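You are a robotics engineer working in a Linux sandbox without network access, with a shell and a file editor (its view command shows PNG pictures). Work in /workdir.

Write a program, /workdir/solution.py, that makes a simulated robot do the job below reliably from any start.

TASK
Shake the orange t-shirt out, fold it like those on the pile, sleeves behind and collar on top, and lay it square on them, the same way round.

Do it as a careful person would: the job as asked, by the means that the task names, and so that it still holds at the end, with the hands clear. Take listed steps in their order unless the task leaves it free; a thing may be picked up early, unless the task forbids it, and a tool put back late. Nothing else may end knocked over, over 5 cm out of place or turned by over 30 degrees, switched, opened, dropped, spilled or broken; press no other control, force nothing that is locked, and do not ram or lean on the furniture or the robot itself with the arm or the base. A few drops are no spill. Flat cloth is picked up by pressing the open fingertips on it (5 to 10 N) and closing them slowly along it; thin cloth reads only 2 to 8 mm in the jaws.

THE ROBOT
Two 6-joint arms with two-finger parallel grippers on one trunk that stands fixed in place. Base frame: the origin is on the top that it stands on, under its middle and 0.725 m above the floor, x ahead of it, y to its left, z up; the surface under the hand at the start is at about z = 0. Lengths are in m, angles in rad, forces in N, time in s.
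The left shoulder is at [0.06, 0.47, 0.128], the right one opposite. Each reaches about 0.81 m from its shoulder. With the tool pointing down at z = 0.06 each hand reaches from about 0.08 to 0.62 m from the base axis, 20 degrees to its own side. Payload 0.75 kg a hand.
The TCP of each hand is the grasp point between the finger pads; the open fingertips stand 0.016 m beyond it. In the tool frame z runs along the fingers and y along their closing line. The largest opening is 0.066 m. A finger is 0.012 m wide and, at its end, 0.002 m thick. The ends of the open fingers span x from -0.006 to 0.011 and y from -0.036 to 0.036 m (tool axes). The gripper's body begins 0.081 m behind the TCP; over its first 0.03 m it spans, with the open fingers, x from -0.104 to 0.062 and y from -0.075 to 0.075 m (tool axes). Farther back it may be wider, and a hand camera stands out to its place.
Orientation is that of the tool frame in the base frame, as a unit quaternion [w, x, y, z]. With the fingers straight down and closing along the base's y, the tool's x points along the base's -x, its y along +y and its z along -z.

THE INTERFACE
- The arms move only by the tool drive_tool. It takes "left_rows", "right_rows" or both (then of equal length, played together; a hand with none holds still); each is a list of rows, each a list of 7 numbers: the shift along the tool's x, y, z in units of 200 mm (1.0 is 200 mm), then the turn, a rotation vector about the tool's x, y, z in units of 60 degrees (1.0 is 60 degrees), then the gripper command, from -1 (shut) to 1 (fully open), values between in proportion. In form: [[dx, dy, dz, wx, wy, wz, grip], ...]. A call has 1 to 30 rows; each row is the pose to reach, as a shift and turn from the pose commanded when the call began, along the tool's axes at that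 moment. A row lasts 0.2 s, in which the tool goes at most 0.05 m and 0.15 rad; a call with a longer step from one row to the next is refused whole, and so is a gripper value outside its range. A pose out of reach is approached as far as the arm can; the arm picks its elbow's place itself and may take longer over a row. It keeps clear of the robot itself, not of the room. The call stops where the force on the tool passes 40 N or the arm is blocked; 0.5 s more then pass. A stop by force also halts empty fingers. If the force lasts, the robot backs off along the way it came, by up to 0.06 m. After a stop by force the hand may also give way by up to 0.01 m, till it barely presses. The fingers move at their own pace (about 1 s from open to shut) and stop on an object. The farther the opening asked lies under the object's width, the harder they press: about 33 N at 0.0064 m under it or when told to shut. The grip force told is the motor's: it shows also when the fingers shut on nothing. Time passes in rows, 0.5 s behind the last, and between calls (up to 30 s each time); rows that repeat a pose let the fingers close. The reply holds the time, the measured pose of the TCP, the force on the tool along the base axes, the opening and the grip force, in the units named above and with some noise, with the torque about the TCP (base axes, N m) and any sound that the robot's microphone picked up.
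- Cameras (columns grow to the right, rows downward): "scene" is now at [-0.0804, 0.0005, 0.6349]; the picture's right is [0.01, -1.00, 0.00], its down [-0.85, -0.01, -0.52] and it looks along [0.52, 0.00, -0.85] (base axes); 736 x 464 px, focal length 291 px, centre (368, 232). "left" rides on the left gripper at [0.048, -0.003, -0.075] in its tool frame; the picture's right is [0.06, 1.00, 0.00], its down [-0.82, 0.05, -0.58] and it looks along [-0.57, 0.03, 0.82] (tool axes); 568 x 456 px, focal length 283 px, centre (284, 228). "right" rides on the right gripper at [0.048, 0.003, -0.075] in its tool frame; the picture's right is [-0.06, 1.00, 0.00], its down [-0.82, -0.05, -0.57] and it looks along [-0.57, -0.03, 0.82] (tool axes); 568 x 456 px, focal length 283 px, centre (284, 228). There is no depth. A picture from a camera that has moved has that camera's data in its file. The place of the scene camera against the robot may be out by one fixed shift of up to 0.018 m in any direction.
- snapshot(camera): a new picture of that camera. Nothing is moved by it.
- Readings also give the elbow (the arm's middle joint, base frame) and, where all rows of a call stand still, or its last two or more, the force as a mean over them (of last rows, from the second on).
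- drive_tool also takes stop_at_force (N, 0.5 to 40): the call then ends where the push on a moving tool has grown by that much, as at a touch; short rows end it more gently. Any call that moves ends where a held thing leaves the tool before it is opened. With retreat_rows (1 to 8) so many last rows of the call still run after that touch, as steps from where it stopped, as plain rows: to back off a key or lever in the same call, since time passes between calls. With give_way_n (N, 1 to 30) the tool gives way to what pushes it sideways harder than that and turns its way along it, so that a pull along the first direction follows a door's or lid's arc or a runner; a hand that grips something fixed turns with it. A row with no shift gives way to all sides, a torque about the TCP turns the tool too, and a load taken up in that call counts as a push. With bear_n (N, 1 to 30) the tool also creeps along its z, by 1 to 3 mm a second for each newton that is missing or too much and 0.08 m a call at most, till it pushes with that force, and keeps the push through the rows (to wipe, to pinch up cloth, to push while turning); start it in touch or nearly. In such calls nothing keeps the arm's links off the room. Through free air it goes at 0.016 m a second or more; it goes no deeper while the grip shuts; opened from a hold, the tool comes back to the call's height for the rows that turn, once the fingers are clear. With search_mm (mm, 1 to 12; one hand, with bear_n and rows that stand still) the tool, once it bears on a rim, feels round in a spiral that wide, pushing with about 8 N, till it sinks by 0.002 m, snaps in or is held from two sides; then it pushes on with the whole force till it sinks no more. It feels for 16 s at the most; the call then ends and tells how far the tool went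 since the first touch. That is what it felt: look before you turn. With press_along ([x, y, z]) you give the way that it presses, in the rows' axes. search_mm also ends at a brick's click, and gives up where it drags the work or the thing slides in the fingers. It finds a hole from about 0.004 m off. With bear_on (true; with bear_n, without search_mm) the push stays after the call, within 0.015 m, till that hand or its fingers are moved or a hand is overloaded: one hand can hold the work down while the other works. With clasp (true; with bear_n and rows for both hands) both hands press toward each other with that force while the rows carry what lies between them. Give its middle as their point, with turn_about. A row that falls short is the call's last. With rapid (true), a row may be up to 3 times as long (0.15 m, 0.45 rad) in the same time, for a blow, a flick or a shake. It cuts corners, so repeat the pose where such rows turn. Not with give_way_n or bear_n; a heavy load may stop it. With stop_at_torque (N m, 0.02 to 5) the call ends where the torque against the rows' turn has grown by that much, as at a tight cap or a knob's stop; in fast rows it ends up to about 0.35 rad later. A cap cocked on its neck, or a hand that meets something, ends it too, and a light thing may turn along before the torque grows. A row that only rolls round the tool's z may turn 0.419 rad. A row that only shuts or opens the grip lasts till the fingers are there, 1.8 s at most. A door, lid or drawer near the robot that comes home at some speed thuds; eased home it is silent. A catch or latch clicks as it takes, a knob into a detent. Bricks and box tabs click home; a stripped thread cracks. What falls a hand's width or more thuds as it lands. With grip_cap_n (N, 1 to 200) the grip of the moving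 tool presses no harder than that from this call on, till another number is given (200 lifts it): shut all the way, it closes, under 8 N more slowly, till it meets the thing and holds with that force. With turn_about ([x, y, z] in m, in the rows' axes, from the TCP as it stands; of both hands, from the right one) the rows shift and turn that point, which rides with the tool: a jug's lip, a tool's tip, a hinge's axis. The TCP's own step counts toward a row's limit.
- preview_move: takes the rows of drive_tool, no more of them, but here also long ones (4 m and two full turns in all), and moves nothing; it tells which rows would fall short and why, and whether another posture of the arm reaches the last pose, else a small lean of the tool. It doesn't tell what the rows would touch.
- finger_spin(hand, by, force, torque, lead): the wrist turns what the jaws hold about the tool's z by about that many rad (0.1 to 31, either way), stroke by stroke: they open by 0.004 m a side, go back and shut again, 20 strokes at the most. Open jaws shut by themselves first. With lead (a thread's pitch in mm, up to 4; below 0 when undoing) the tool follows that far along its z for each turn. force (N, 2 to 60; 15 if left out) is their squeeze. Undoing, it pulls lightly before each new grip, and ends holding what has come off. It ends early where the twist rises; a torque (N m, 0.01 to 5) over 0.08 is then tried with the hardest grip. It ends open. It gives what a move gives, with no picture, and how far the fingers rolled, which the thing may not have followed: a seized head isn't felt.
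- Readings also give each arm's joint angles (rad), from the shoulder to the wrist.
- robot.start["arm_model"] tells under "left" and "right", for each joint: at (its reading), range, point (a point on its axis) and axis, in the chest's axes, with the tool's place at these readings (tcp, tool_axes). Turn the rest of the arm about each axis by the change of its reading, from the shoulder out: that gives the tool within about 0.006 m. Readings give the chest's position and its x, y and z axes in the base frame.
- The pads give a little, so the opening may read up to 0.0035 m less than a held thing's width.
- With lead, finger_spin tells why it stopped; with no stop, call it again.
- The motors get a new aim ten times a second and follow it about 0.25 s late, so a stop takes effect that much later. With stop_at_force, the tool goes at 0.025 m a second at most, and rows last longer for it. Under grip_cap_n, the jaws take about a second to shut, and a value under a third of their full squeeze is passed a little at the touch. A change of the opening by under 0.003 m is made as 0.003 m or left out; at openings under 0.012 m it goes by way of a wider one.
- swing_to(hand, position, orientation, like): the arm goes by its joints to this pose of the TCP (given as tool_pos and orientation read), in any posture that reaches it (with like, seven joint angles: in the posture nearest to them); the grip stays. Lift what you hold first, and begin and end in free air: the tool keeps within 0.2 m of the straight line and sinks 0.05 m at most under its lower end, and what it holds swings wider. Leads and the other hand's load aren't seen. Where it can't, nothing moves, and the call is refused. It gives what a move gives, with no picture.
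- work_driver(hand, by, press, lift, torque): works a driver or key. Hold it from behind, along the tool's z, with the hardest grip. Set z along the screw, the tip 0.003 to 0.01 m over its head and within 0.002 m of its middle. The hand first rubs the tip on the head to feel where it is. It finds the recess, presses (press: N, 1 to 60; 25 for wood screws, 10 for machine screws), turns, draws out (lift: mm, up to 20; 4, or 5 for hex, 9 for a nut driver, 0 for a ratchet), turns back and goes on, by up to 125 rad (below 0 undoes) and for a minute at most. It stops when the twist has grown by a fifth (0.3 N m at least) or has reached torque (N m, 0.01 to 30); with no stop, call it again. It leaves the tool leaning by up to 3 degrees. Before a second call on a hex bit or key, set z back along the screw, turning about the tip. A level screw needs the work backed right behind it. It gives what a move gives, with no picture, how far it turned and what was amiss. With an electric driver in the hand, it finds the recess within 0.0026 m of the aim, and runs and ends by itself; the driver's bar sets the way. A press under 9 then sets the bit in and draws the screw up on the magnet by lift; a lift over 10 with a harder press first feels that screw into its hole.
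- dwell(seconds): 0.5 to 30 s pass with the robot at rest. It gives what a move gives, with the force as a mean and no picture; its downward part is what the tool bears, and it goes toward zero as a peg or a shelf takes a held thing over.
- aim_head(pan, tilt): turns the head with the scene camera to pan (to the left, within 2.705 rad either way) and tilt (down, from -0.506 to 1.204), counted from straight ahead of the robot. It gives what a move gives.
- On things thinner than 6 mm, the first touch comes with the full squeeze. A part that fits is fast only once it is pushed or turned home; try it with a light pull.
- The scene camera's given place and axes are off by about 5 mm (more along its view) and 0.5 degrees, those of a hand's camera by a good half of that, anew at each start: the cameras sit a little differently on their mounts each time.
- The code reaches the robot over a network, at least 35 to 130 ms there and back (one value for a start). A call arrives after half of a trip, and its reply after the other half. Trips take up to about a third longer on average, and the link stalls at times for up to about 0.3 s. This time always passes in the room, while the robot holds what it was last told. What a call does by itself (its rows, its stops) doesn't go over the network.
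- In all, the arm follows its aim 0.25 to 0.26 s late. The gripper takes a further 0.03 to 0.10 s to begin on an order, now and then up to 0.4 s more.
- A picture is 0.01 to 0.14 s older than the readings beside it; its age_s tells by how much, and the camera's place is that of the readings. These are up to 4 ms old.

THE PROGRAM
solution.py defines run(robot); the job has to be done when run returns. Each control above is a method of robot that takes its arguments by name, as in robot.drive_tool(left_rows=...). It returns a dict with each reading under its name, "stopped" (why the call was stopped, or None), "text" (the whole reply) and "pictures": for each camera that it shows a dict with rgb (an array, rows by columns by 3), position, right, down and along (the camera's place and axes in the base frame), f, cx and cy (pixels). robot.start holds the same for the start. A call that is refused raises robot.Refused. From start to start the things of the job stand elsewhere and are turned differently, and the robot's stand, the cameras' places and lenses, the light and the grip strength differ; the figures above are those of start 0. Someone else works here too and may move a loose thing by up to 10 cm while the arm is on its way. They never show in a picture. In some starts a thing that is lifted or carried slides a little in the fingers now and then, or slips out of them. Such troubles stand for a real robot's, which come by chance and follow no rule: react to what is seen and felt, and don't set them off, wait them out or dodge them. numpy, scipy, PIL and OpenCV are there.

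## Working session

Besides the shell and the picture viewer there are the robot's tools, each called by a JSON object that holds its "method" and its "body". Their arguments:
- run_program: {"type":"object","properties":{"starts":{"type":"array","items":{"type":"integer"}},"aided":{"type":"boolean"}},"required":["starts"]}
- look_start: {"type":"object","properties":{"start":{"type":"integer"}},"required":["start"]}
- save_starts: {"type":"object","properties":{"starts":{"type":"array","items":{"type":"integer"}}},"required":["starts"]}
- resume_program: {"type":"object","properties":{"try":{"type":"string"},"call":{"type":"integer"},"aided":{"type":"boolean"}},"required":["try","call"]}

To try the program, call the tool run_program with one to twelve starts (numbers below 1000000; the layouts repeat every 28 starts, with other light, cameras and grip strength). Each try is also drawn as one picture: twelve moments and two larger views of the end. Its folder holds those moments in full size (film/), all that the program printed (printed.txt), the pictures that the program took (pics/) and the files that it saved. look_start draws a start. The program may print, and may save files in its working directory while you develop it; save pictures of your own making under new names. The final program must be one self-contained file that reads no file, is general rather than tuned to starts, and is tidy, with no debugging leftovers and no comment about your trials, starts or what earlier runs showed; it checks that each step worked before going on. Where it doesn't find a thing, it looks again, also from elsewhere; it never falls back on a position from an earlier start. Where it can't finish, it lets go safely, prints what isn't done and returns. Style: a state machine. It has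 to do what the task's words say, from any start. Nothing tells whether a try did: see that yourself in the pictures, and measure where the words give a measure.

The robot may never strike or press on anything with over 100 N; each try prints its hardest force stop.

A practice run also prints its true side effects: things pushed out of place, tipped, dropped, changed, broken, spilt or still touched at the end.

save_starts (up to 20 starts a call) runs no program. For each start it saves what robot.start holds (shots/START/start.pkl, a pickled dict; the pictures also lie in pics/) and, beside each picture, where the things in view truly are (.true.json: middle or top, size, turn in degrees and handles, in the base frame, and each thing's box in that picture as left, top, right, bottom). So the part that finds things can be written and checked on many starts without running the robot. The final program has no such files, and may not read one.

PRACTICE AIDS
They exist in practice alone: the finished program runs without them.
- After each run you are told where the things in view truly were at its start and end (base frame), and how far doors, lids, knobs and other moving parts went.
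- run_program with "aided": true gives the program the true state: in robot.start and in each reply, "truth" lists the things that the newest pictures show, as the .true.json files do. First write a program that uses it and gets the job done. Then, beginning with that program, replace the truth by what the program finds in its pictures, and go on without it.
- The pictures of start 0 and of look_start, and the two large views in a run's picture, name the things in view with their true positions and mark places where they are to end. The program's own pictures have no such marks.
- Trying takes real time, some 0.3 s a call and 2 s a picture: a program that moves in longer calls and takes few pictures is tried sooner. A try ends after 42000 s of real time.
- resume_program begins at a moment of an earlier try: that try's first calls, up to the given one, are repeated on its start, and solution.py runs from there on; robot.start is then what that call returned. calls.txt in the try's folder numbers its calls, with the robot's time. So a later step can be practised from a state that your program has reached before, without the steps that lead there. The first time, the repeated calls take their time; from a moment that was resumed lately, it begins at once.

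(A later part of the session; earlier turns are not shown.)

```bash
cd /workdir/dev; cat see.py fitting.py
```

```text
class Frame(namedtuple('Frame', 'origin yaw')):
    """Axes on the table: s runs along yaw, t to the right of it."""

    def axes(self):
        return np.array([direction(self.yaw - math.pi / 2), direction(self.yaw)])

    def xy(self, *ts):
        return self.origin + np.asarray(ts[0] if len(ts) == 1 else ts, float) @ self.axes()

    def local(self, xy):
        return (np.asarray(xy)[..., :2] - self.origin) @ self.axes().T


def along_lines(lines, step):
    """Points and left-hand normals along polygonal lines."""
    points, normals = [], []
    for corners in map(np.array, lines):
        for a, b in zip(corners, corners[1:]):
            n = max(1, round(np.linalg.norm(b - a) / step))
            points += [a + (b - a) * (i + 0.5) / n for i in range(n)]
            normals += [unit([a[1] - b[1], b[0] - a[0]])] * n
    return np.array(points), np.array(normals)


def mirrored(line):
    return [line, np.array(line)[::-1] * [1, -1]]


# Outlines of the robot's own dark parts: on the table, and in the plane of the open fingertips.
STAND_EDGES = [*mirrored([(0.168, 0.48), (0.168, 0.441), (0.103, 0.376), (0.016, 0.376), (-0.028, 0.422)]),
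               [np.array([0.004, 0.0]) + 0.0545 * direction(a) for a in np.radians(np.arange(130, -131, -10))]]
FINGER_EDGES = mirrored([(0.004, 0.05), (0.0088, 0.033), (-0.001, 0.033), (-0.024, 0.0442)])


def camera_error(picture, edges=STAND_EDGES, grain=0.003):
    """The shift of a camera that puts these edges of the robot where they belong."""
    points, normals = along_lines(edges, 2.7 * grain)
    shade = np.log(cv2.GaussianBlur(picture['rgb'].astype(np.float32).mean(2), (0, 0), 0.6) + 10)
    best = np.zeros(3)
    for steps in (grain * np.arange(-9, 10), grain / 3 * np.arange(-4, 5)):
        shifts = best + np.stack(np.meshgrid(steps, steps, steps), -1).reshape(-1, 3)
        outer, inner = (sample(shade, picture, np.pad(points + k * normals, ((0, 0), (0, 1))) - shifts[:, None])
                        for k in (grain, -grain))
        score = np.tanh((outer - inner) / 0.6).mean(1) - 40 * shifts[:, 2] ** 2
        best = shifts[np.argmax(score)]
    return best


def mount_error(picture, pose):
    """The shift of a hand's camera along the tool's axes, from a picture of its fully open fingers."""
    back = pose.rotation().inv()
    axes = {axis: back.apply(picture[axis]) for axis in ('right', 'down', 'along')}
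    return camera_error(dict(picture, position=back.apply(picture['position'] - pose.tips()), **axes), FINGER_EDGES, 0.0008)


PILE_SIZE = (0.192, 0.218)
Pile = namedtuple('Pile', 'frame width length')


def find_pile(view):
    """The top shirt of the pile, its frame pointing away from the collar; None if it is not seen whole."""
    for contour in cv2.findContours(view.pile_mask(), cv2.RETR_EXTERNAL, cv2.CHAIN_APPROX_NONE)[0]:
        if not 0.03 < cv2.contourArea(contour) * MAP_STEP ** 2 < 0.06:
            continue
        edge = cell_to_xy(contour[:, 0, 1], contour[:, 0, 0])

        def box(yaw):
            return np.percentile(Frame(np.zeros(2), yaw).local(edge), [5, 95], axis=0)

        yaw = min(np.radians(np.arange(0, 90, 0.5)), key=lambda a: np.prod(np.diff(box(a), axis=0)))
        if np.diff(np.diff(box(yaw), axis=0)[0]) < 0:
            yaw += math.pi / 2
        low, high = box(yaw)
        if np.abs(high - low - PILE_SIZE).max() > 0.02:
            continue
        frame = Frame(Frame(np.zeros(2), yaw).xy((low + high) / 2), yaw)
        t, s = frame.local(edge).T
        middle, sides = abs(t) < 0.02, [(abs(s) < 0.065) & (k * t > 0) for k in (-1, 1)]
        if s[middle & (s > 0)].mean() < -s[middle & (s < 0)].mean():
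            yaw += math.pi
        yaw -= np.mean([np.polyfit(s[side], t[side], 1)[0] for side in sides])
        return Pile(Frame(frame.origin, wrap(yaw)), *(high - low))
    return None


# Stretches of the flat shirt's outline, as (t, s): t across it, s toward the collar, which ends at s = 0.
NECK_LINE = [(-0.066, -0.012), (-0.053, 0.0), (-0.03, -0.01), (0.0, -0.0135), (0.03, -0.01), (0.053, 0.0), (0.066, -0.012)]
SHOULDER_LINE = [(0.066, -0.014), (0.147, -0.057), (0.165, -0.071)]
CUFF_LINE = [(0.228, -0.156), (0.203, -0.188)]
SLEEVE_LINE = [(0.066, -0.014), (0.147, -0.057), (0.25, -0.128), (0.21, -0.18)]
CORNER_LINE = [(0.155, -0.32), (0.153, -0.424), (-0.02, -0.424)]
HEM_LINE = [(0.154, -0.35), (0.153, -0.424), (-0.153, -0.424), (-0.154, -0.35)]
ORANGE, TEAL = 0.15, -0.07  # the least excess of red over green in the shirt, and the most in the pile's top one

Match = namedtuple('Match', 'frame quality')
Band = namedtuple('Band', 'frame widths length ragged')
Packet = namedtuple('Packet', 'offset misplaced misshapen fill')


class Silhouette:
    """A garment's shape from above: its cells on the map, and the height of its outline."""

    def __init__(self, mask, height):
        self.mask, self.height = mask.astype(np.uint8), height
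        inner, outer = (cv2.distanceTransform(m, cv2.DIST_L2, 5) for m in (self.mask, 1 - self.mask))
        self.field = cv2.GaussianBlur(np.where(self.mask, inner - 0.5, 0.5 - outer) * MAP_STEP, (0, 0), 0.8)
        self.points = cell_to_xy(*np.nonzero(self.mask))

    def depth(self, xy):
        """How far inside the cloth these points lie; negative outside."""
        cells = (np.asarray(xy, float) - (MAP_X[0], MAP_Y[0])) / MAP_STEP
        return map_coordinates(self.field, cells.reshape(-1, 2).T, order=1, mode='nearest').reshape(cells.shape[:-1])

    def edge(self, start, way):
        """The last point of cloth on a ray."""
        ray = np.asarray(start) + np.arange(0, 0.5, 0.001)[:, None] * unit(way)
        inside = np.nonzero(self.depth(ray) > 0)[0]
        if not len(inside):
            raise Trouble('the cloth is not where its outline says')
        return ray[inside[-1]]

    def band(self, guess, half):
        """The cloth as a straight band, measured from half before to half behind the origin of a rough frame."""
        stations = np.linspace(-half, half, 9)
        sides = np.array([[guess.local(self.edge(guess.xy(0, s), k * guess.axes()[0]))[0] for k in (-1, 1)]
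                          for s in stations])
        slope, offset = np.polyfit(stations, sides.mean(1), 1)
        frame = Frame(guess.xy(offset, 0), guess.yaw - slope)
        widths = np.diff(sides)[:, 0]
        t, s = frame.local(self.points).T
        low, high = np.percentile(s, [0.3, 99.7])
        return Band(Frame(frame.xy(0, (low + high) / 2), frame.yaw), widths, high - low, abs(t).max() - np.median(widths) / 2)

    def match(self, lines, yaw, spread, near, within):
        """The best place for clockwise stretches of outline whose middle lies near a point."""
        points, normals = along_lines(lines, 0.006)
        middle = points.mean(0)
        coarse = cv2.GaussianBlur(self.mask.astype(np.float32), (0, 0), 1.5)[::2, ::2]
        cells = cell_to_xy(*(2 * np.indices(coarse.shape)))
        allowed = np.linalg.norm(cells - near, axis=-1) < within
        size = int(np.linalg.norm(points - middle, axis=1).max() / (2 * MAP_STEP)) + 5
        best = (-1.0, None, None)
        for angle in yaw + np.linspace(-spread, spread, 2 * int(spread / 0.06) + 1):
            kernel = np.zeros((2 * size + 1, 2 * size + 1), np.float32)
            for offset in (-0.009, -0.004, 0.004, 0.009):
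                spots = Frame(np.zeros(2), angle).xy(points - middle + offset * normals) / (2 * MAP_STEP)
                np.add.at(kernel, tuple(np.round(spots).astype(int).T + size), -np.sign(offset))
            score = cv2.filter2D(coarse, -1, kernel, borderType=cv2.BORDER_CONSTANT) * allowed
            k = np.unravel_index(np.argmax(score), score.shape)
            if score[k] > best[0]:
                best = (score[k], cells[k], angle)

        def misfit(q):
            return self.depth(Frame(q[:2], q[2]).xy(points - middle))

        q = least_squares(misfit, [*best[1], best[2]], loss='cauchy', f_scale=0.003, x_scale=[1, 1, 8],
                          diff_step=None, max_nfev=25).x
        frame = Frame(Frame(q[:2], q[2]).xy(-middle), q[2])
        inner, outer = (self.depth(frame.xy(points + k * normals)) for k in (-0.006, 0.006))
        return Match(frame, float(np.mean((inner > 0) & (outer < 0))))


def shirt_shape(view, heights=(0.004,)):
    return Silhouette(binary_fill_holes(view.cloth_mask(heights)), np.mean(heights))


def outline_rays(picture, colour):
    """The directions in which a hand's camera sees the outline of a garment, except where a finger bounds it."""
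    r, g, b = cv2.split(cv2.GaussianBlur(picture['rgb'].astype(np.float32), (0, 0), 1.2))
    red, blue = (r - g) / (r + g + b + 20), (b - g) / (r + g + b + 20) > 0.08
    cloth = cv2.morphologyEx(((red / colour > 1) & ~blue).astype(np.uint8), cv2.MORPH_OPEN, np.ones((5, 5)))
    beside = (((g > 0.5 * np.percentile(g, 97)) & (red / colour < 0.5)) | blue).astype(np.uint8)
    v, u = np.nonzero((cloth - cv2.erode(cloth, np.ones((3, 3)))) * cv2.dilate(beside, np.ones((9, 9))))
    return picture['along'] + (np.outer(u + 0.5 - picture['cx'], picture['right'])
                               + np.outer(v + 0.5 - picture['cy'], picture['down'])) / picture['f']


def hand_error(picture, tips, shape, colour):
    """How far the fingertips truly lie from where they are read, by a garment's outline in the hand's camera."""
    rays = outline_rays(picture, colour)

    def hits(q):
        turn = Rotation.from_rotvec(q[3:])
        eye, ways = tips + q[:3] + turn.apply(picture['position'] - tips), turn.apply(rays)
        return eye[:2] + ways[:, :2] * (shape.height - eye[2]) / np.minimum(ways[:, 2:], -0.01)

    if len(rays) > 100:
        rays = rays[(np.linalg.norm(hits(np.zeros(6)) - tips[:2], axis=1) < 0.16) & (abs(shape.depth(hits(np.zeros(6)))) < 0.03)]
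    if len(rays) < 100:
        return np.zeros(3)
    likely = np.array([0.012, 0.012, 0.006, 0.06, 0.06, 0.06])
    q = np.zeros(6)
    for blur in (0.008, 0.002):
        q = least_squares(lambda q: np.append(np.arcsinh(shape.depth(hits(q)) / blur) * math.sqrt(40 / len(rays)), q / likely),
                          q, x_scale=likely, max_nfev=30).x
    fitting = np.mean(abs(shape.depth(hits(q))) < 0.003)
    log('SIGHT', 1e3 * q[:3], np.degrees(q[3:]), len(rays), fitting)  #dev
    return q[:3] * (fitting > 0.6 and np.linalg.norm(q[:2]) < 0.03)
```

```bash
cd /workdir/dev; sed -n 1,280p job.py
```

```text
# ---------------------------------------------------------------- the job

R = math.radians
SHOULDER_HOLD = 0.087   # the holds for the side fold lie this far from the shirt's middle
HEM_HOLD = 0.071
SLEEVE_SPAN = 0.445     # spans between the fingertips that leave the cloth just taut
DIAGONAL_SPAN = 0.384
HELD_LENGTH = 0.362
LAY_LINE = R(70)        # bearing of the line between the hands when the collar is laid out
STRIP = Frame(np.array([0.234, -0.004]), R(62))     # where the shirt is folded to a strip; s runs toward the hem
STRIP_WIDTH = 0.162     # less than the pile's, for the side folds open a little when they are let go and when they hang
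STRIP_INSET = 0.041     # the holds at the strip's middle lie this far inside its edges
STRIP_HEIGHTS = (0.004, 0.012)  # heights between which the cloth's outline lies
PACKET_HEIGHTS = (0.046, 0.066)
NECK_PARALLAX = 0.004           # on the pile the collar stands a little higher and so seems to lie farther right
SETTLING = (0.0015, 0.002, 0.0045, 0.009, 0.005)    # how its left, right, near and far edge and its neck move when it is let go
ALIKE = (0.0, -math.pi)         # the twist that has both hands face the same way, so that they fit close together
PINCH_LEANS = (0.68, -0.03)     # how far the left and the right hand then lean toward the other
DRAPE_LEANS = (0.75, -0.05)
DRAPE_BOW = -0.2                # the lean of both along the pile as they lay the fold down
PARKED = {h: pose_for(h, [0.2, SIDE[h] * 0.4, 0.24]) for h in HANDS}
HEAD_AIMS = ((0.1, 1.08), (-0.4, 0.95), (0.7, 0.95))
BOTH_PLIES = 0.0031     # the jaws read this much or more on the front and the back of the shirt together
WITH_FLAP = 0.0048      # and this much with a side that is folded under them
FULL_HANG = 0.58        # from this height the shirt hangs clear of the table by any hold
TIP_TO_TIP = 0.545      # and it hangs this long when the hold is on a tip
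MOST_REPEATS = 2
MOST_TROUBLES = 15
TOLERANCE = 0.025
FUSSY_TIME = 800        # so long a doubtful fold is reason enough to begin anew, though less and less so
PATIENCE = 1200         # and so long any real trouble is


def far_tip(points, way, radius):
    """A spot just inside the cloth's farthest corner along a way."""
    if not len(points):
        raise Trouble('the shirt is not in view')
    tip = points[np.argmax(points @ way)]
    return points[np.linalg.norm(points - tip, axis=1) < radius].mean(0)


def abreast(frame, span, s, z, inward, lean=0.0):
    """Both hands side by side across a frame, their jaws closing along it."""
    return stretched(frame.xy(0, s), frame.yaw + math.pi / 2, span, z, inward, lean * direction(frame.yaw), ALIKE)


def corrected(poses, errors):
    """The poses to ask for; their heights stay, for a pinch finds the table by touch."""
    return {h: q.moved(-at(errors[h], 0.0)) for h, q in poses.items()}


def find_shoulder(shape):
    """The shirt's frame by its near shoulder and cuff, or by its collar if that lies flat too; None if neither does."""
    sleeve = shape.match([SHOULDER_LINE, CUFF_LINE], LAY_LINE + R(142), R(27), near=(0.15, 0.05), within=0.08)
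    collar = shape.match([NECK_LINE, SHOULDER_LINE], sleeve.frame.yaw, R(8), near=sleeve.frame.xy(0.051, -0.023), within=0.025)
    log('YOKE', sleeve.quality, collar.quality, math.degrees(sleeve.frame.yaw), sleeve.frame.local(collar.frame.origin))  #dev
    if collar.quality > 0.94 and abs(collar.frame.yaw - sleeve.frame.yaw) < R(9):
        return collar.frame
    return sleeve.frame if sleeve.quality > 0.87 and sleeve.frame.yaw < LAY_LINE + R(168) else None


def neck_offset(shape, frame, s):
    """How far to the right of a frame's middle line the neck lies, at the end that is near s."""
    neck = shape.match([NECK_LINE], frame.yaw + math.pi, R(15), near=frame.xy(0, s), within=0.05)
    return frame.local(neck.frame.origin)[0]


def expect(holds, otherwise):
    if not holds:
        raise Trouble(otherwise)


class Job:
    """The state machine: each state does one step, checks it and returns the next state."""

    def __init__(self, robot):
        self.robot = robot
        self.arms = Arms(robot)
        self.mounts = {h: mount_error(robot.start['pictures'][h], self.arms.measured(h)) for h in HANDS}
        self.camera_shift = None
        self.pile = None
        self.holder = None          # the hand that the shirt is to hang from
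        self.hang_height = None
        self.turn_heights = None    # of the hem and the shoulder where the side fold turns back
        self.strip = None
        self.strip_neat = False
        self.strip_view = None
        self.pile_errors = None     # how far from its reading each hand truly is on its way over the pile
        self.span = None            # between the holds on the strip
        self.aim = None             # the frame that the shirt is drawn along on the pile
        self.repeats = 0
        self.troubles = 0

    def step(self, state):
        """Runs one state and gives the next."""
        log('STATE', state.__name__)  #dev
        try:
            following = state()
        except (Trouble, self.robot.Refused) as trouble:
            print(f'{state.__name__}: {trouble}')
            log('TROUBLE', trouble); self.peek('trouble')  #dev
            self.troubles += 1
            if state == self.give_up:
                self.arms.set_jaws(0.04, *HANDS)
                return None
            following = self.recover if self.within(PATIENCE) else self.give_up
        self.repeats = self.repeats + 1 if following == state else 0
        return following

    def elapsed(self):
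        return self.arms.reading['clock'] - self.robot.start['clock']

    def within(self, seconds):
        return self.elapsed() < seconds and self.troubles < MOST_TROUBLES

    def begin_from(self, hand, height=FULL_HANG):
        """Begins to sort the shirt out from this hand's hold."""
        expect(self.within(PATIENCE), 'there is no time to begin anew')
        self.holder, self.hang_height = hand, height
        return self.find_tips

    def again(self, state, why):
        """The same step once more, with the holds as they are."""
        expect(self.repeats < MOST_REPEATS, why)
        print(f'{state.__name__}: {why}; once more')
        log('AGAIN', why)  #dev
        return state

    # ---- looking

    def look(self):
        picture = self.robot.snapshot(camera='scene')['pictures']['scene']
        if self.camera_shift is None:
            self.camera_shift = camera_error(picture)
            log('CAM', self.camera_shift)  #dev
        return View(dict(picture, position=picture['position'] + self.camera_shift))

    def aim_head(self, pan, tilt):
        self.robot.aim_head(pan=pan, tilt=tilt)

    def search(self, find, what):
        """Looks for a thing; where it does not show, again with the hands out of the way and to either side."""
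        found = find(self.look())
        if found is None:
            self.arms.move(speed=0.4, **PARKED)
            for aim in HEAD_AIMS:
                if found is None:
                    self.aim_head(*aim)
                    found = find(self.look())
            self.aim_head(*HEAD_AIMS[0])
        expect(found is not None, f'{what} is not to be seen within reach')
        return found

    def pile_gap(self, xy):
        beyond = abs(self.pile.frame.local(xy)) - (self.pile.width / 2, self.pile.length / 2)
        return np.linalg.norm(np.maximum(beyond, 0), axis=-1)

    def find_middle(self, view):
        """A spot well inside the cloth and near its middle, off the pile if there is one."""
        shape = shirt_shape(view, [0.04])
        points = shape.points[shape.depth(shape.points) > 0.025]
        points = points[(abs(np.linalg.norm(points, axis=1) - 0.35) < 0.25) & (self.pile.frame.local(points)[:, 0] < 0.07)]
        if not len(points):
            return None
        on_pile = self.pile_gap(points) < 0.04
        return points[np.argmin(np.linalg.norm(points - shape.points.mean(0), axis=1) + on_pile)]

    def measure_packet(self, view, settling=0.0):
        """The shirt on the pile: its offset, its worst flaws of place and of shape, and how well its collar's end fills a box."""
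        pile = self.pile
        shape = shirt_shape(view, PACKET_HEIGHTS)
        expect(len(shape.points), 'the shirt is not in view')
        expect(view.shows_print(pile.frame, (-0.04, 0.08), 0.065), 'the front is not on top')
        astray = self.pile_gap(cell_to_xy(*np.nonzero(view.pile_mask()))) > 0.025
        expect(np.sum(astray) * MAP_STEP ** 2 < 0.001, 'the pile has been moved')
        box = np.percentile(pile.frame.local(shape.points), [0.1, 99.9], axis=0)
        edges = (box - np.outer((-0.5, 0.5), (pile.width, pile.length + 0.012))).T
        left, right, near, far, neck = np.append(edges, neck_offset(shape, pile.frame, -pile.length / 2) - NECK_PARALLAX) + settling
        middle = (left + right) / 2
        misplaced, misshapen = np.abs([left, right, near, far, 0.8 * neck]).max(), max(abs(right - left), abs(neck - middle))
        fill = np.sum(pile.frame.local(shape.points)[:, 1] < 0) * MAP_STEP ** 2 / (-box[0, 1] * (box[1, 0] - box[0, 0]))
        log('PACKET', np.array([left, right, near, far]), 'neck', neck, 'flaws', misplaced, misshapen, 'fill', fill, np.sum(astray))  #dev
        return Packet(np.array([(2 * middle + neck) / 3, (near + far) / 2]), misplaced, misshapen, fill)

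    # ---- handling

    def sight(self, poses, shape, colour):
        """Brings hands to these poses; gives each one's error by what its own camera shows of an outline."""
        self.arms.move(speed=0.2, **through(poses, poses))
        errors = {}
        for hand in poses:
            picture, pose = self.robot.snapshot(camera=hand)['pictures'][hand], self.arms.measured(hand)
            picture = dict(picture, position=picture['position'] + pose.rotation().apply(self.mounts[hand]))
            errors[hand] = hand_error(picture, pose.tips(), shape, colour)
        return errors

    def approach(self, poses, opening):
        """Takes the empty hands up from the table and on to these poses."""
        arms = self.arms
        arms.move(speed=0.45, opening=dict.fromkeys(poses, opening),
                  **{h: [arms.raised(h, 0.07 * (arms.pose[h].p[2] < 0.09)), q] for h, q in poses.items()})

    def grab(self, hand, xy):
        """Takes hold of cloth that lies heaped or in many layers."""
        arms = self.arms
        height = 0.058 if self.pile_gap(xy) > 0.02 else PILE_HEIGHT + 0.026
        arms.move(speed=0.55, opening={hand: 0.042}, **{**PARKED, hand: pose_for(hand, at(xy, height + 0.072))})
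        arms.move(**{hand: pose_for(hand, at(xy, height))})
        arms.set_jaws(0.0, hand)

    def pinch_at(self, poses, force=6.0):
        expect(all(self.pile_gap(q.p) > 0.022 for q in poses.values()), 'the spot to pinch is too near the pile')
        self.arms.move(speed=0.2, **poses)
        self.arms.pinch(list(poses), force)
        for hand, pose in poses.items(): log('PINCH', hand, pose.p, self.arms.measured(hand).p, self.arms.width(hand))  #dev

    def take(self, hand, xy, heading=None, shape=None):
        """Pinches the cloth up at a spot, exactly if its shape is given, and makes sure that the hand holds it."""
        arms, pose = self.arms, pose_for(hand, at(xy, TIP + 0.009), heading, level=True)
        self.approach({hand: pose.moved(0.06 * UP)}, 0.04)
        if shape:
            above = pose.moved(at(-0.01 * direction(pose.heading), 0.035))
            pose = corrected({hand: pose}, self.sight({hand: above}, shape, ORANGE))[hand]
        self.pinch_at({hand: pose})
        inward = 0.006 * direction(pose.heading) if shape else 0.01 * unit(arms.pose[OTHER[hand]].p - pose.p)
        for _ in range(2):
            if not arms.holds(hand) or (shape and arms.width(hand) < BOTH_PLIES):
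                pose = pose.moved(at(inward, 0.0))
                arms.move(speed=0.2, opening={hand: 0.048}, **{hand: [pose.moved(0.02 * UP)] * 5})
                self.pinch_at({hand: pose}, 8.0)
        self.expect_hold(hand)

    def expect_hold(self, *hands):
        for hand in hands:
            expect(self.arms.holds(hand), f'the {hand} hand holds nothing')

    def let_go(self, *hands, opening=0.04, shift=(0.0, 0.0), to=PARKED):
        arms = self.arms
        arms.move(speed=0.4, opening=dict.fromkeys(hands, opening), jaws_first=True,
                  **{h: [arms.raised(h, 0.012, shift), arms.raised(h, 0.1 * (arms.pose[h].p[2] < 0.2), shift), to[h]]
                     for h in hands})

    def shake_out(self, poses, times):
        """Lifts the shirt to these poses and shakes it."""
        rise = 0.11 * min(self.arms.pose[h].p[2] < 0.2 for h in poses)
        self.arms.move(speed=0.4, **through({h: self.arms.raised(h, rise) for h in poses}, poses))
        self.arms.shake(list(poses), -0.1 * UP, times)
        self.expect_hold(*poses)

    def over_pile(self, s, z, lean=0.0):
        return {h: q.moved(-self.pile_errors[h]) for h, q in abreast(self.aim, self.span, s, z, DRAPE_LEANS, lean).items()}

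    # ---- states

    def survey(self):
        self.aim_head(*HEAD_AIMS[0])
        self.pile = self.search(find_pile, 'the pile')
        log('PILE', self.pile.frame.origin, math.degrees(self.pile.frame.yaw))  #dev
        return self.pick_up

    def pick_up(self):
        """Takes the shirt by its middle, however it lies."""
        middle = self.search(self.find_middle, 'the shirt')
        hand = 'left' if middle[1] > 0.4 * middle[0] - 0.2 else 'right'
        if V.get('mirror', 0) > 0: V['mirror'] -= 1; hand = 'right'  #dev
        self.grab(hand, middle)
        if not self.arms.holds(hand):
            self.take(hand, middle)
        return self.begin_from(hand, 0.42)

    def find_tips(self):
        """Lets the shirt hang, lays it out in a line and takes its far end with the free hand."""
        arms = self.arms
        hand, height = self.holder, self.hang_height
        free, side = OTHER[hand], SIDE[hand]
        low = {h: arms.pose[h].p[2] < 0.15 for h in HANDS}
        aside = (0.0, -0.08 * side * (abs(arms.pose[free].p[1]) < 0.35))
        arms.move(speed=0.45, opening={free: 0.04}, jaws_first=True,
```

```bash
cd /workdir/dev; sed -n 281,560p job.py
```

```text
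                  **{hand: [arms.raised(hand, 0.12 * low[hand]), pose_for(hand, [0.21, -side * 0.04, height])],
                     free: [arms.raised(free, 0.1 * low[free], aside), PARKED[free]]})
        arms.shake([hand], -0.12 * UP, 2)
        length = self.look().hanging_length(arms.measured(hand).p)
        log('LENGTH', length)  #dev
        if length == 0:
            arms.set_jaws(0.04, hand)
        self.expect_hold(hand)
        end = [0.21, side * 0.27, np.clip(length - 0.22, 0.06, height - 0.245)]
        arms.move(speed=0.3, **{hand: [pose_for(hand, [0.21, -side * 0.06, min(height, length + 0.03)]),
                                       pose_for(hand, end, lean=(0.0, -0.35 * side * (end[2] < 0.2)))]})
        self.expect_hold(hand)
        self.take(free, far_tip(self.look().cloth_points(), [0, -side], 0.03))
        self.holder, self.hang_height = free, FULL_HANG
        return self.spread if length > TIP_TO_TIP or self.repeats > MOST_REPEATS else self.find_tips

    def spread(self):
        """Shakes the shirt out between its two tips and lays it down to see what they are."""
        self.arms.move(speed=0.4, **stretched([0.3, 0.085], R(90), 0.44, 0.39, 0.6))
        self.arms.shake(HANDS, -0.12 * UP, 2)
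        self.peek('hang2')  #dev
        self.expect_hold(*HANDS)
        self.arms.move(speed=0.3, **through(stretched([0.42, 0.125], R(95), 0.434, 0.327, 0.6),
                                            stretched([0.16, 0.085], R(91), 0.41, 0.115, 0.4),
                                            stretched([0.145, 0.085], R(89), 0.42, 0.025, 0.3)))
        self.expect_hold(*HANDS)
        shape = shirt_shape(self.look())
        breadth = np.sum(abs(shape.points[:, 0] - 0.375) < 0.01) * MAP_STEP ** 2 / 0.02
        hem = shape.match([HEM_LINE], R(185), R(20), near=(0.36, 0.11), within=0.1)
        to_right = shape.match([SLEEVE_LINE], R(45), R(32), near=(0.32, 0.08), within=0.13)
        to_left = shape.match([np.array(SLEEVE_LINE)[::-1] * (-1, 1)], R(-45), R(32), near=(0.32, 0.14), within=0.13)
        log('SPREAD', breadth, hem.quality, to_left.quality, to_right.quality)  #dev
        if breadth > 0.3 or hem.quality > 0.87:
            return self.lay_by_sleeves
        return self.take_right_sleeve if to_right.quality > max(0.85, to_left.quality) else self.take_left_sleeve

    def take_left_sleeve(self):
        """The right hand has a sleeve and the left the hem: the left changes to the other sleeve."""
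        self.let_go('left', opening=0.035)
        self.take('left', far_tip(self.look().cloth_points(), direction(R(28)), 0.045), R(-75))
        return self.lay_by_sleeves

    def take_right_sleeve(self):
        """The left hand has a sleeve and the right the hem: the left draws the other sleeve clear of the pile for it."""
        self.let_go('right', opening=0.035)
        self.arms.move(speed=0.3, left=self.arms.raised('left', 0.2, (0.02, 0.02)))
        self.expect_hold('left')
        self.take('right', far_tip(self.look().cloth_points(), direction(R(-10)), 0.045), R(105))
        return self.lay_by_sleeves

    def lay_by_sleeves(self):
        """Shakes the shirt out by its sleeves and draws it toward the robot, so that the hem lies flat."""
        span = min(SLEEVE_SPAN, self.arms.span() + 0.04)

        def line(out, z, inward):
            return stretched((0.41, 0.17) + out * direction(R(10)), R(100), span, z, inward)

        self.shake_out(line(-0.05, 0.41, 0.6), 2)
        self.arms.move(speed=0.3, **through(line(0.02, 0.325, 0.5), line(-0.09, 0.285, 0.4), line(-0.26, 0.165, 0.1)))
        self.expect_hold(*HANDS)
        self.peek('hemheld')  #dev
        return self.take_hem

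    def take_hem(self):
        """The left hand changes from its sleeve to the hem, on the line of the first side fold."""
        self.arms.move(speed=0.45, opening={'left': 0.04}, jaws_first=True, left=pose_for('left', [0.14, 0.32, 0.28]))
        shape = shirt_shape(self.look())
        corner, quality = shape.match([CORNER_LINE], R(200), R(22), near=(0.31, 0.25), within=0.09)
        log('HEM', quality, math.degrees(corner.yaw), corner.xy(CORNER_LINE[1]))  #dev
        expect(quality > 0.8 and abs(corner.yaw - R(200)) < R(22), 'no corner of the hem lies flat')
        way = direction(corner.yaw)
        spot = shape.edge(corner.xy(HEM_HOLD, -0.35), -way) + 0.028 * way
        self.take('left', spot, corner.yaw - 2 * math.pi, shape)
        return self.lay_by_diagonal

    def lay_by_diagonal(self):
        """Shakes the shirt out by the hem and the far sleeve and draws it away, so that the collar lies flat."""
        span, twist = min(DIAGONAL_SPAN, self.arms.span()), (R(-45), R(75 + 45 * self.repeats))
        ground = Frame(np.zeros(2), LAY_LINE)

        def line(out, z, inward):
            return stretched(ground.xy(out, 0.09), LAY_LINE, span, z, inward, twist=twist)

        self.shake_out(stretched(ground.xy(0.24, 0.15), LAY_LINE, 0.61 * span, 0.42, (0.3, 0.7), twist=twist, rise=0.71 * span), 3)
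        self.shake_out(line(0.24, 0.44, 0.45), 2)
        self.peek('hangA')  #dev
        self.arms.move(speed=0.3, **line(0.085, 0.365, 0.45))
        self.arms.move(speed=0.24, **through(line(0.085, 0.325, 0.4), line(0.17, 0.275, 0.35),
                                             line(0.28, 0.19, 0.3), line(0.4, 0.09, 0.2)))
        self.expect_hold(*HANDS)
        if not find_shoulder(shirt_shape(self.look())) and not self.repeats:
            return self.again(self.lay_by_diagonal, 'the shoulder does not lie flat')
        return self.take_shoulder

    def take_shoulder(self):
        """The right hand changes from its sleeve to the shoulder, on the line of the first side fold."""
        self.let_go('right', to={'right': pose_for('right', [0.22, -0.28, 0.2], R(45))})
        view = self.look()
        shape = shirt_shape(view)
        yoke = find_shoulder(shape)
        expect(yoke, 'no shoulder lies flat')
        log('SHOULDER', 1.0, math.degrees(yoke.yaw), yoke.origin)  #dev
        if not view.shows_print(yoke, (-0.21, -0.06), 0.004):
            print('take_shoulder: the back is on top; the shirt is taken by its other sleeve')
            log('AGAIN back up')  #dev
            self.take('right', yoke.xy(0.205, -0.152))
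            return self.begin_from('right')
        way = direction(yoke.yaw)
        spot = shape.edge(yoke.xy(SHOULDER_HOLD, -0.12), way) - 0.027 * way
        self.take('right', spot, yoke.yaw - math.pi - R(3), shape)
        self.turn_heights = np.full(2, STRIP_WIDTH + 0.015)
        return self.fold_sides

    def fold_sides(self):
        """Held along one fold line, the shirt is laid there and back, which puts both sides and sleeves under it."""
        back = -STRIP.axes()[0]
        turn, rise = self.turn_heights.mean(), self.turn_heights[0] - self.turn_heights[1]

        def line(near, z, inward=(0.3, -0.2), lean=0.0, rise=0.0):
            leans = -lean * np.outer((0.35, 0.25), back)
            return stretched(STRIP.origin + near * back, STRIP.yaw, HELD_LENGTH, z, inward, leans, rise=rise)

        self.shake_out(stretched(STRIP.origin + 0.045, STRIP.yaw, HELD_LENGTH, 0.44, 0.45), 3)
        self.arms.move(speed=0.3, **line(0.075, 0.365, (0.4, 0.0)))
        self.arms.move(speed=0.2, **through(line(0.075, 0.335, (0.4, 0.0)), line(0.02, 0.3),
                                            line(-0.06, turn + 0.05, rise=0.6 * rise), line(-0.135, turn, rise=rise)))
        self.arms.move(speed=0.2, **through(line(-0.07, turn - 0.03, lean=0.4), line(-0.02, 0.087, (0.1, 0.05), 0.9),
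                                            line(0.027, 0.04, (0.1, 0.3), 1.0), line(0.082, 0.019, (0.1, 0.3), 1.0)))
        self.expect_hold(*HANDS)
        view = self.look()
        widths = shirt_shape(view, STRIP_HEIGHTS).band(Frame(STRIP.xy(0, 0.02), STRIP.yaw), 0.09).widths
        excess = np.polyval(np.polyfit(np.linspace(-0.07, 0.11, len(widths)), widths, 1), (0.15, -0.15)) - STRIP_WIDTH
        creases = max(view.creases(STRIP, *part, 0.012) for part in (((-0.02, 0.08), (-0.17, 0.0)), ((0.0, 0.1), (-0.2, -0.12))))
        log('HELD', widths, excess, 1e4 * creases, self.turn_heights)  #dev
        if self.repeats < MOST_REPEATS and (creases > 2.5e-4 or any(abs(excess) > (0.012, 0.008))):
            self.turn_heights -= np.clip(0.7 * excess, -0.012, 0.012)
            return self.again(self.fold_sides, 'the sides are not folded evenly')
        expect((creases < 4e-4 and all(abs(excess) < 0.02)) or not self.within(PATIENCE), 'the sides do not fold evenly')
        self.let_go(*HANDS, opening=0.024, shift=0.018 * back)
        return self.check_strip

    def check_strip(self):
        """With the hands clear, judges the side folds."""
        view = self.strip_view = self.look()
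        shape = shirt_shape(view, STRIP_HEIGHTS)
        strip = self.strip = shape.band(STRIP, 0.15)
        neck = neck_offset(shape, strip.frame, -strip.length / 2)
        creases = view.creases(strip.frame, (-0.08, 0.08), (-0.17, 0.18), 0.012)
        log('STRIP', strip.frame.origin, math.degrees(strip.frame.yaw), *strip[1:], 'neck', neck, 'creases', 1e4 * creases)  #dev
        expect(0.405 < strip.length < 0.45 and strip.ragged < 0.025 and min(strip.widths) > 0.14, 'the sides are not folded in')
        self.strip_neat = np.percentile(strip.widths, 75) < 0.182 and strip.ragged < 0.019 and abs(neck) < 0.017 and creases < 3.5e-4
        self.span = np.clip(np.median(strip.widths) - 2 * STRIP_INSET, 0.08, 0.11)
        return self.gauge

    def gauge(self):
        """Sees where the pile stands now, and sights it from the way that the hands are to take over it."""
        def pile_and_shape(view):
            pile = find_pile(view)
            return pile and (pile, Silhouette(view.pile_mask(), PILE_OUTLINE))

        self.pile, shape = pile_and_shape(self.strip_view) or self.search(pile_and_shape, 'the pile')
        self.aim = Frame(self.pile.frame.xy(-0.003, -0.009), self.pile.frame.yaw)
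        self.approach(abreast(self.aim, 0.1, -0.04, 0.17, DRAPE_LEANS), 0.056)
        sightings = [self.sight(abreast(self.aim, 0.1, s, z, DRAPE_LEANS, part * DRAPE_BOW), shape, TEAL)
                     for s, z, part in ((0.02, 0.13, 0.65), (0.1, 0.1, 1.0))]
        errors = np.mean([[sighting[h] for h in HANDS] for sighting in sightings], axis=0)
        self.pile_errors = dict(zip(HANDS, errors - errors[:, 2].mean() * UP))
        log('GAUGE', *(1e3 * np.append(self.aim.axes() @ e[:2], e[2]) for e in self.pile_errors.values()))  #dev
        return self.take_strip

    def take_strip(self):
        """Pinches the strip square across its middle, through both of the sides that lie under it."""
        spot = Frame(self.strip.frame.xy(0, 0.003), self.strip.frame.yaw)
        self.approach(abreast(spot, 0.1, 0.0, 0.13, PINCH_LEANS), 0.056)
        printed = Silhouette(self.strip_view.cloth_mask([0.01]), 0.01)
        errors = self.sight(abreast(spot, 0.1, 0.0, 0.09, PINCH_LEANS), printed, ORANGE)
        log('ERRORS', *(1e3 * spot.axes() @ e[:2] for e in errors.values()))  #dev

        def holds(z):
            return corrected(abreast(spot, self.span, 0.0, z, PINCH_LEANS), errors)

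        self.arms.move(speed=0.3, **holds(0.07))
        self.pinch_at(holds(0.012))
        for _ in range(2):
            missed = [h for h in HANDS if self.arms.width(h) < WITH_FLAP]
            if missed:
                log('THIN', missed)  #dev
                self.arms.move(speed=0.2, opening=dict.fromkeys(HANDS, 0.056), jaws_first=True, **holds(0.04))
                spot = Frame(spot.xy(-0.005 * sum(SIDE[h] for h in missed), 0), spot.yaw)
                self.span += 0.01 * len(missed)
                self.arms.move(speed=0.2, **holds(0.05))
                self.pinch_at(holds(0.012), 7.0)
        self.expect_hold(*HANDS)
        log('HOLDS', *(1e3 * spot.local(self.arms.measured(h).tips() + errors[h]) for h in HANDS))  #dev
        self.span += 0.01
        self.arms.move(speed=0.24, **holds(0.29))
        self.span += 0.006
        self.expect_hold(*HANDS)
        self.peek('hangP')  #dev
        expect(self.strip_neat or not self.within(FUSSY_TIME), 'the sides are not folded neatly')
        return self.drape

    def drape(self):
        """Draws the two hanging halves over the pile, from its near end to its far one, the collar's half on top."""
        arms, pile = self.arms, self.pile
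        across = at(self.aim.axes()[0], 0.0)
        arms.move(speed=0.2, **self.over_pile(-0.145, 0.29))
        for s, z, part in ((-0.135, 0.252, 0.0), (-0.065, 0.185, 0.25), (0.02, 0.112, 0.65), (0.088, 0.058, 1.0)):
            arms.follow(0.16, across, **self.over_pile(s, z, part * DRAPE_BOW))
            log('AT', *(np.append(self.aim.local(arms.measured(h).tips() + self.pile_errors[h]), arms.measured(h).tips()[2] + self.pile_errors[h][2]) for h in HANDS), self.span)  #dev
            if z > 0.25 and not self.repeats: self.peek('ready')  #dev
        self.expect_hold(*HANDS)
        packet = self.measure_packet(self.look(), SETTLING)
        most_flaw, least_fill = (np.interp(self.elapsed(), (0, FUSSY_TIME), ends) for ends in ((0.0145, 0.024), (0.885, 0.84)))
        if packet.misplaced > most_flaw > packet.misshapen and not self.repeats:
            arms.move(speed=0.2, **through(self.over_pile(0.05, 0.115, 0.7 * DRAPE_BOW),
                                           self.over_pile(-0.02, 0.2, 0.3 * DRAPE_BOW), self.over_pile(-0.1, 0.275)))
            self.aim = Frame(self.aim.xy(np.clip(packet.offset * (-0.75, -0.6), -0.015, 0.015)), self.aim.yaw)
            return self.again(self.drape, 'the shirt does not lie square on the pile')
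        if V.get('reject', 0) > 0: V['reject'] -= 1; raise Trouble('forced')  #dev
        neat = max(packet.misplaced, packet.misshapen) < most_flaw and packet.fill > least_fill
        expect(neat or not self.within(PATIENCE), 'the shirt does not lie neatly on the pile')
        self.let_go(*HANDS, opening=0.03, shift=0.025 * direction(pile.frame.yaw))
        return self.inspect

    def inspect(self):
        """With the hands clear, compares the shirt with the pile under it."""
        view = self.look()
        packet = self.measure_packet(view)
        creases = view.creases(self.pile.frame, (-0.085, 0.085), (-0.06, 0.1), 0.062)
        if V.get('back', 0) > 0: V['back'] -= 1; creases = 1  #dev
        if max(packet.misplaced, packet.misshapen) < TOLERANCE and packet.fill > 0.83 and creases < 8e-4:
            print('The shirt is shaken out, folded and laid on the pile.')
            return None
        expect(self.within(PATIENCE), 'the shirt does not lie smooth and square on the pile')
        print('inspect: the shirt does not lie smooth and square on the pile; it is taken off again')
        log('AGAIN take back')  #dev
        self.grab('left', self.pile.frame.xy(-0.05, 0.07))
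        return self.recover

    def recover(self):
        """Goes on from whatever hold is left; failing that, lets go with both hands and picks the shirt up anew."""
        if self.pile is None:
            return self.survey
        holding = [h for h in HANDS if self.arms.holds(h) and not self.repeats][:1]
        self.let_go(*(h for h in HANDS if h not in holding))
        return self.begin_from(holding[0]) if holding else self.pick_up

    def give_up(self):
        """Lays down what is still held and takes the hands away."""
        print('Not done: the shirt does not lie neatly folded on the pile.')
        for hand in HANDS:
            if self.arms.holds(hand) and not self.arms.holds(OTHER[hand]):
                self.arms.move(speed=0.3, **{OTHER[hand]: PARKED[OTHER[hand]],
                                             hand: [self.arms.raised(hand, 0.1), pose_for(hand, [0.22, SIDE[hand] * 0.05, 0.3]),
                                                    pose_for(hand, [0.22, SIDE[hand] * 0.12, 0.06])]})
            self.let_go(hand)
        return None

    def peek(self, tag): log('TAG', tag); self.robot.snapshot(camera='scene')  #dev


def run(robot):
    robot = dev_start(robot)  #dev
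    job = Job(robot)
    robot.arms = job.arms  #dev
    state = job.survey
    while state:
        state = job.step(state)
```

```bash
cd /workdir/dev; cat dry.py | head -60; cat harness.py | head -60; cat replay.py; cat judge.py
```

```text
import os; os.chdir('/tmp')
import sys; sys.path.insert(0,'/workdir/dev')
from fake import *
src=open(os.environ.get('SRC','/workdir/solution.py')).read()
exec(src)
def mirr(line): return [(-t, s) for t, s in line[::-1]]
def poly(pts,hole=None):
    m=np.zeros(map_points(0).shape[:2],np.uint8)
    for p,c in((pts,1),(hole,0)):
        if p is not None: cv2.fillPoly(m,[((np.array(p)-(MAP_X[0],MAP_Y[0]))/MAP_STEP)[:,::-1].round().astype(np.int32)],c)
    return m
NECK,COLLAR,SEAM,CUFF,CUFF_END,ARMPIT,HEM=(0,-.014),(.053,0),(.147,-.057),(.25,-.128),(.202,-.19),(.158,-.179),(.153,-.424)
half=[NECK,(0.03,-0.01),COLLAR,(.066,-.012),SEAM,CUFF,CUFF_END,ARMPIT,HEM]; full=np.array(half+mirr(half)); kite=np.array([(0,-.11),(.02,-.13),(0,-.17),(-.02,-.13)])
strip=[NECK,(0.03,-0.01),COLLAR,(0.093,-0.026),(0.093,-0.424)]; strip=np.array(strip+mirr(strip))
packet=[NECK,(0.03,-0.01),COLLAR,(0.093,-0.026),(0.093,-0.226)]; packet=np.array(packet+mirr(packet))
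def box(x,y,r=0.012): return poly([(x-r,y-r),(x+r,y-r),(x+r,y+r),(x-r,y+r)])
def shirt(anchor,xy,yaw,front=True):
    F=Frame(np.zeros(2),R(yaw)); F=Frame(np.array(xy)-F.xy(anchor),R(yaw)); return poly(F.xy(full),F.xy(kite) if front else None)
FAIL=os.environ.get('FAIL','').split(',')
_log=log; _init=Job.__init__
hand_error=lambda *a: np.array([0.004,-0.003,0.002])
for sid in map(int,sys.argv[1:]):
    print('=====',sid); cnt={}; JOB=[None]
    Ls=iter([0.39,0.55]*35); View.hanging_length=lambda s,p: next(Ls)
    def mask(s,z=0):
        t=CUR['last']; cnt[t]=cnt.get(t,0)+1; A=JOB[0].arms
        if t in FAIL and cnt[t]<=int(os.environ.get('TIMES',1)): return box(.3,.1,.06) if not t.startswith('insp') else box(.45,-.09,.09)
        if t.startswith('find_tips'): return box(.17,.12) if A.opening['right']==0 else box(.17,-.06)
        if t=='spread':
            m=shirt(CUFF,(.43,0),50) if os.environ.get('COLLAR') and cnt[t]==1 else shirt((-.25,-.128),(.3,.28),-30)
            m[:int((.1-MAP_X[0])/MAP_STEP)]=0; return m
        if t=='take_right_sleeve': return box(*eval(os.environ.get('CUFF','.38,.07')))
        if t=='take_left_sleeve': return box(.28,.28)
        if t=='take_hem': return shirt(HEM,(.3,.3),202)
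        if t.startswith(('lay_by_diagonal','take_shoulder')): return shirt((.093,-.044),(.19,0),float(os.environ.get('YAW',205)))
        if t.startswith(('check_strip','fold_sides','gauge')): F=Frame(STRIP.xy(0,-.215),STRIP.yaw+math.pi); return poly(F.xy(strip*(float(os.environ.get('W',.87)),1.02)),F.xy(kite))
        if t.startswith(('drape','release','inspect')):
            P=JOB[0].pile.frame; F=Frame(P.xy(0.03*bool(os.environ.get('OFF'))*(cnt[t]==1)*(t=='drape1'),-.114),P.yaw+math.pi); return poly(F.xy(packet),F.xy(kite))
        if t.startswith('pick_up') and cnt.get('inspect'): P=JOB[0].pile.frame; return box(*P.origin,.09)
        return box(.15,.13,.08)
    View.cloth_mask=mask
    View.shows_print=lambda s,*a: not(os.environ.get('BACK') and CUR['last'].startswith('take_shoulder') and cnt.get('take_shoulder',0)<2); View.creases=lambda s,*a: 1e-3*(CUR['last']==os.environ.get('CREASE') and cnt[CUR['last']]<=int(os.environ.get('TIMES',1)))
    f=Fake(sid); pic=__import__('util').loadpic(f'/workdir/runs/023_start{112+sid%12}/pics/002_scene.png'); f.pics=lambda c: pic
    Spy.shirt=lambda s: None
    def init(s,r): _init(s,r); JOB[0]=s; globals().update(eval(os.environ.get('G','{}'))); V.update(eval(os.environ.get('G','{}')))
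    Job.__init__=init
    def log(*a):
        _log(*a)
        if a[0]=='STATE' and os.environ.get('V'): print('      ',a[1],round(f.clock))
        if a[0] in('TROUBLE','GAPS') or a[0] in('SHOULDER','HEM','STRIP','PACKET','SPREAD','FINAL','HELD','YOKE') and os.environ.get('V'): print(*a)
    f.pile=find_pile(View(pic)).frame; f.wall=find_pile(View(pic)).frame.origin@[.707,-.707]+.188; run(f); print('       end',round(f.clock))

import pickle as _pk, time as _t
_LOG=open('log.txt','w'); V={}; CUR={'state':'','tag':None,'k':0}
def log(*a):
    if a[0]=='STATE': CUR.update(state=a[1],k=0)
    if a[0]=='TAG': CUR['tag']=a[1]; return
    print(*[np.round(x,3) if isinstance(x,(np.ndarray,float,np.floating)) else x for x in a],file=_LOG); _LOG.flush()
class Spy:
    def __init__(s,robot):
        s.r=robot; s.start=robot.start; s.Refused=robot.Refused; s.n=0; s.rec=[]; s.truth=robot.start.get('truth'); s.arms=None; s.t0=_t.time()
    def shirt(s):
        T=[x for x in (s.truth or []) if 'orange' in x['name']]
        return T[0] if T else None
    def __getattr__(s,name):
        def f(**kw):
            if name=='snapshot':
                tag=CUR['tag']; CUR['tag']=None
                if not tag: tag=CUR['state']+(str(CUR['k']) if CUR['k'] else ''); CUR['k']+=1
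                CUR['last']=tag; log('LOOK',tag)
            cmd={h:(q.p.copy(),q.rotation().as_quat()) for h,q in s.arms.pose.items()} if s.arms else None
            rep=getattr(s.r,name)(**kw); s.n+=1
            if rep.get('truth'): s.truth=rep['truth']
            s.rec.append((name,kw,cmd,{k:v for k,v in rep.items() if k not in('pictures','text')}))
            if name=='snapshot':
                _pk.dump(s.rec,open('rec.pkl','wb')); T=s.shirt()
                log(f'  #{s.n} snap',kw['camera'],*([T['own_corners'],T['neck'],T['lies_open']] if T else []))
            elif name=='drive_tool':
                hs=[h for h in HANDS if h+'_rows' in kw]
                log(f'  #{s.n} t={rep["clock"]} ({_t.time()-s.t0:.0f}s) n={len(kw[hs[0]+"_rows"])}',*[k for k in kw if 'rows' not in k and k!='press_along'],*[f'| {h[0]} {np.round(rep[h+"_tool_pos"],3).tolist()} F{rep[h+"_force"]} w{rep[h+"_width"]}' for h in hs],rep['stopped'] or '')
            return rep
        return f
def dev_start(robot):
    V.clear(); V.update(variant(start_id(robot))); log('VARIANT',V); globals().update({k:v for k,v in V.items() if k.isupper()})
    spy=Spy(robot)
    if not all(h in robot.start.get('pictures',{}) for h in HANDS):
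        spy.start=dict(robot.start,pictures={h:h for h in HANDS}); globals()['mount_error']=lambda h,q: np.array(globals().get('MOUNTS',{}).get(h,(0,0,0)))
    return spy
"""replay.py run [starts]: feeds an unaided try's pictures to the logging build of that version; writes tags.pkl and log.txt"""
import sys,os,glob,pickle,re,numpy as np,io,contextlib
sys.path.insert(0,'/workdir/dev')
from fake import Fake
from util import loadpic
run_=sys.argv[1]; ver=os.environ.get('VER',run_)
src=''.join(open(f'/workdir/dev/{f}').read() for f in ('head.py',f'lib_{ver}.py',f'see_{ver}.py',f'fitting_{ver}.py',f'job_{ver}.py'))
src=src.replace("def peek(self, tag): log('TAG', tag); self.robot.snapshot(camera='scene')","def peek(self, tag): pass").replace('robot = dev_start(robot)','pass')
SS=[int(a) for a in sys.argv[2].split(',')] if len(sys.argv)>2 else sorted(int(d.split('start')[1]) for d in glob.glob(f'/workdir/runs/{run_}_start*'))
for s in SS:
    d=f'/workdir/runs/{run_}_start{s}'; files=sorted(f for f in glob.glob(d+'/pics/*.png') if not os.path.basename(f).startswith('000'))
    times=[float(l.split()[1]) for l in open(d+'/calls.txt') if 'snapshot' in l]
    L=open(d+'/log.txt','w'); tags=[]; cur={'state':'','k':0}
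    def log(*a):
        if a[0]=='STATE': cur.update(state=a[1],k=0)
        if a[0] not in('AT','PINCH','GAPS'): print(*[np.round(x,3) if isinstance(x,(np.ndarray,float,np.floating)) else x for x in a],file=L)
    G={'log':log}; exec(src,G)
    class F(Fake):
        i=0
        def snapshot(f,camera):
            if f.i>=len(files): raise SystemExit
            fn=files[f.i]; assert camera in os.path.basename(fn),(fn,camera,cur)
            f.clock=times[f.i]; f.i+=1; tag=cur['state']+(str(cur['k']) if cur['k'] else ''); cur['k']+=1
            tags.append((tag,fn)); log('  LOOK',tag,os.path.basename(fn),f.clock)
            r=f.rep(); r['pictures']={camera:loadpic(fn)}; return r
    out=io.StringIO()
    try:
        with contextlib.redirect_stdout(out): G['run'](F(s%28))
    except (SystemExit,AssertionError) as e: print(s,'out of step',e)
    mine=[l for l in out.getvalue().splitlines() if not l.startswith('  call')]
    print(s,'same' if mine==open(d+'/printed.txt').read().splitlines() else ('differs',mine),len(tags),len(files))
    L.close(); pickle.dump(tags,open(d+'/tags.pkl','wb'))
"""judge.py run : end pictures rectified in the pile's frame, with the program's own measures"""
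import sys,glob,math,re,os,numpy as np,cv2
from util import loadpic
S={'log':lambda *a:None}; exec(''.join(open('/workdir/dev/'+f).read() for f in('lib.py','see.py','fitting.py','job.py')),S)
def rect(p,c,yaw,z,box,res):
    A=np.array([[math.sin(yaw),-math.cos(yaw)],[math.cos(yaw),math.sin(yaw)]])
    P=np.stack(np.meshgrid(np.arange(*box[0],res),np.arange(*box[1],res)[::-1]),-1)@A+c; P=np.dstack([P,np.full(P.shape[:2],z)])
    d=P-p['position']; zz=d@p['along']; u=p['cx']-.5+p['f']*(d@p['right'])/zz; v=p['cy']-.5+p['f']*(d@p['down'])/zz
    im=cv2.remap(cv2.cvtColor(p['rgb'],cv2.COLOR_RGB2BGR),u.astype('f4'),v.astype('f4'),cv2.INTER_CUBIC); return np.clip(im*(215/np.percentile(im,85)),0,255).astype('u1'),A
def grid(ims,cols,out='/workdir/dev/o.png'):
    ims=list(ims)
    while len(ims)%cols: ims.append(ims[0]*0)
    cv2.imwrite(out,np.vstack([np.hstack(ims[i:i+cols]) for i in range(0,len(ims),cols)]))
def scenes(run,s):
    fs=sorted(glob.glob(f'/workdir/runs/{run}_start{s}/pics/*_scene.png'))
    shift=S['camera_error'](loadpic(fs[1]))
    def load(f):
        p=loadpic(f); p['position']=p['position']+shift; return p
    return fs,load
def starts(run): return sorted(int(d.split('start')[1]) for d in glob.glob(f'/workdir/runs/{run}_start*'))
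if __name__=='__main__':
    run=sys.argv[1]; ims=[]
    for s in ([int(a) for a in sys.argv[2].split(',')] if len(sys.argv)>2 else starts(run)):
        fs,load=scenes(run,s)
        pile=None
        for f in [f for t,f in __import__('pickle').load(open(f'/workdir/runs/{run}_start{s}/tags.pkl','rb')) if t in('survey','check_strip')][::-1]:
            pile=S['find_pile'](S['View'](load(f)))
            if pile: break
        p=load(fs[-1]); v=S['View'](p)
        j=S['Job'].__new__(S['Job']); j.pile=pile
        try:
            k=j.measure_packet(v); cr=v.creases(pile.frame,(-0.085,0.085),(-0.06,0.1),0.062)
            sh=S['shirt_shape'](v,S['PACKET_HEIGHTS']); box=np.percentile(pile.frame.local(sh.points),[.1,99.9],axis=0)
            print(s,'pile',pile.frame.origin.round(3),round(math.degrees(pile.frame.yaw),1),round(pile.width,3),round(pile.length,3),'box',(box.T*1000).round().astype(int).tolist(),'neck %.0f'%(1000*(S['neck_offset'](sh,pile.frame,-pile.length/2)-.004)),'flaws %.4f %.4f fill %.3f crease %.1f'%(k.misplaced,k.misshapen,k.fill,cr*1e4))
        except S['Trouble'] as e: print(s,'trouble',e)
        res=float(os.environ.get('RES',.001)); box=((-.16,.16),(-.16,.17))
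        im,A=rect(p,pile.frame.origin,pile.frame.yaw,.056,box,res); q=lambda t,s_:(int((t-box[0][0])/res),int((box[1][1]-s_)/res))
        cv2.rectangle(im,q(-.0945,.1145),q(.0945,-.1145),(255,255,0),1); cv2.putText(im,f'{s}',(10,22),0,.6,(255,0,255),2)
        ims.append(im)
    grid(ims,int(os.environ.get('COLS',4)))
```

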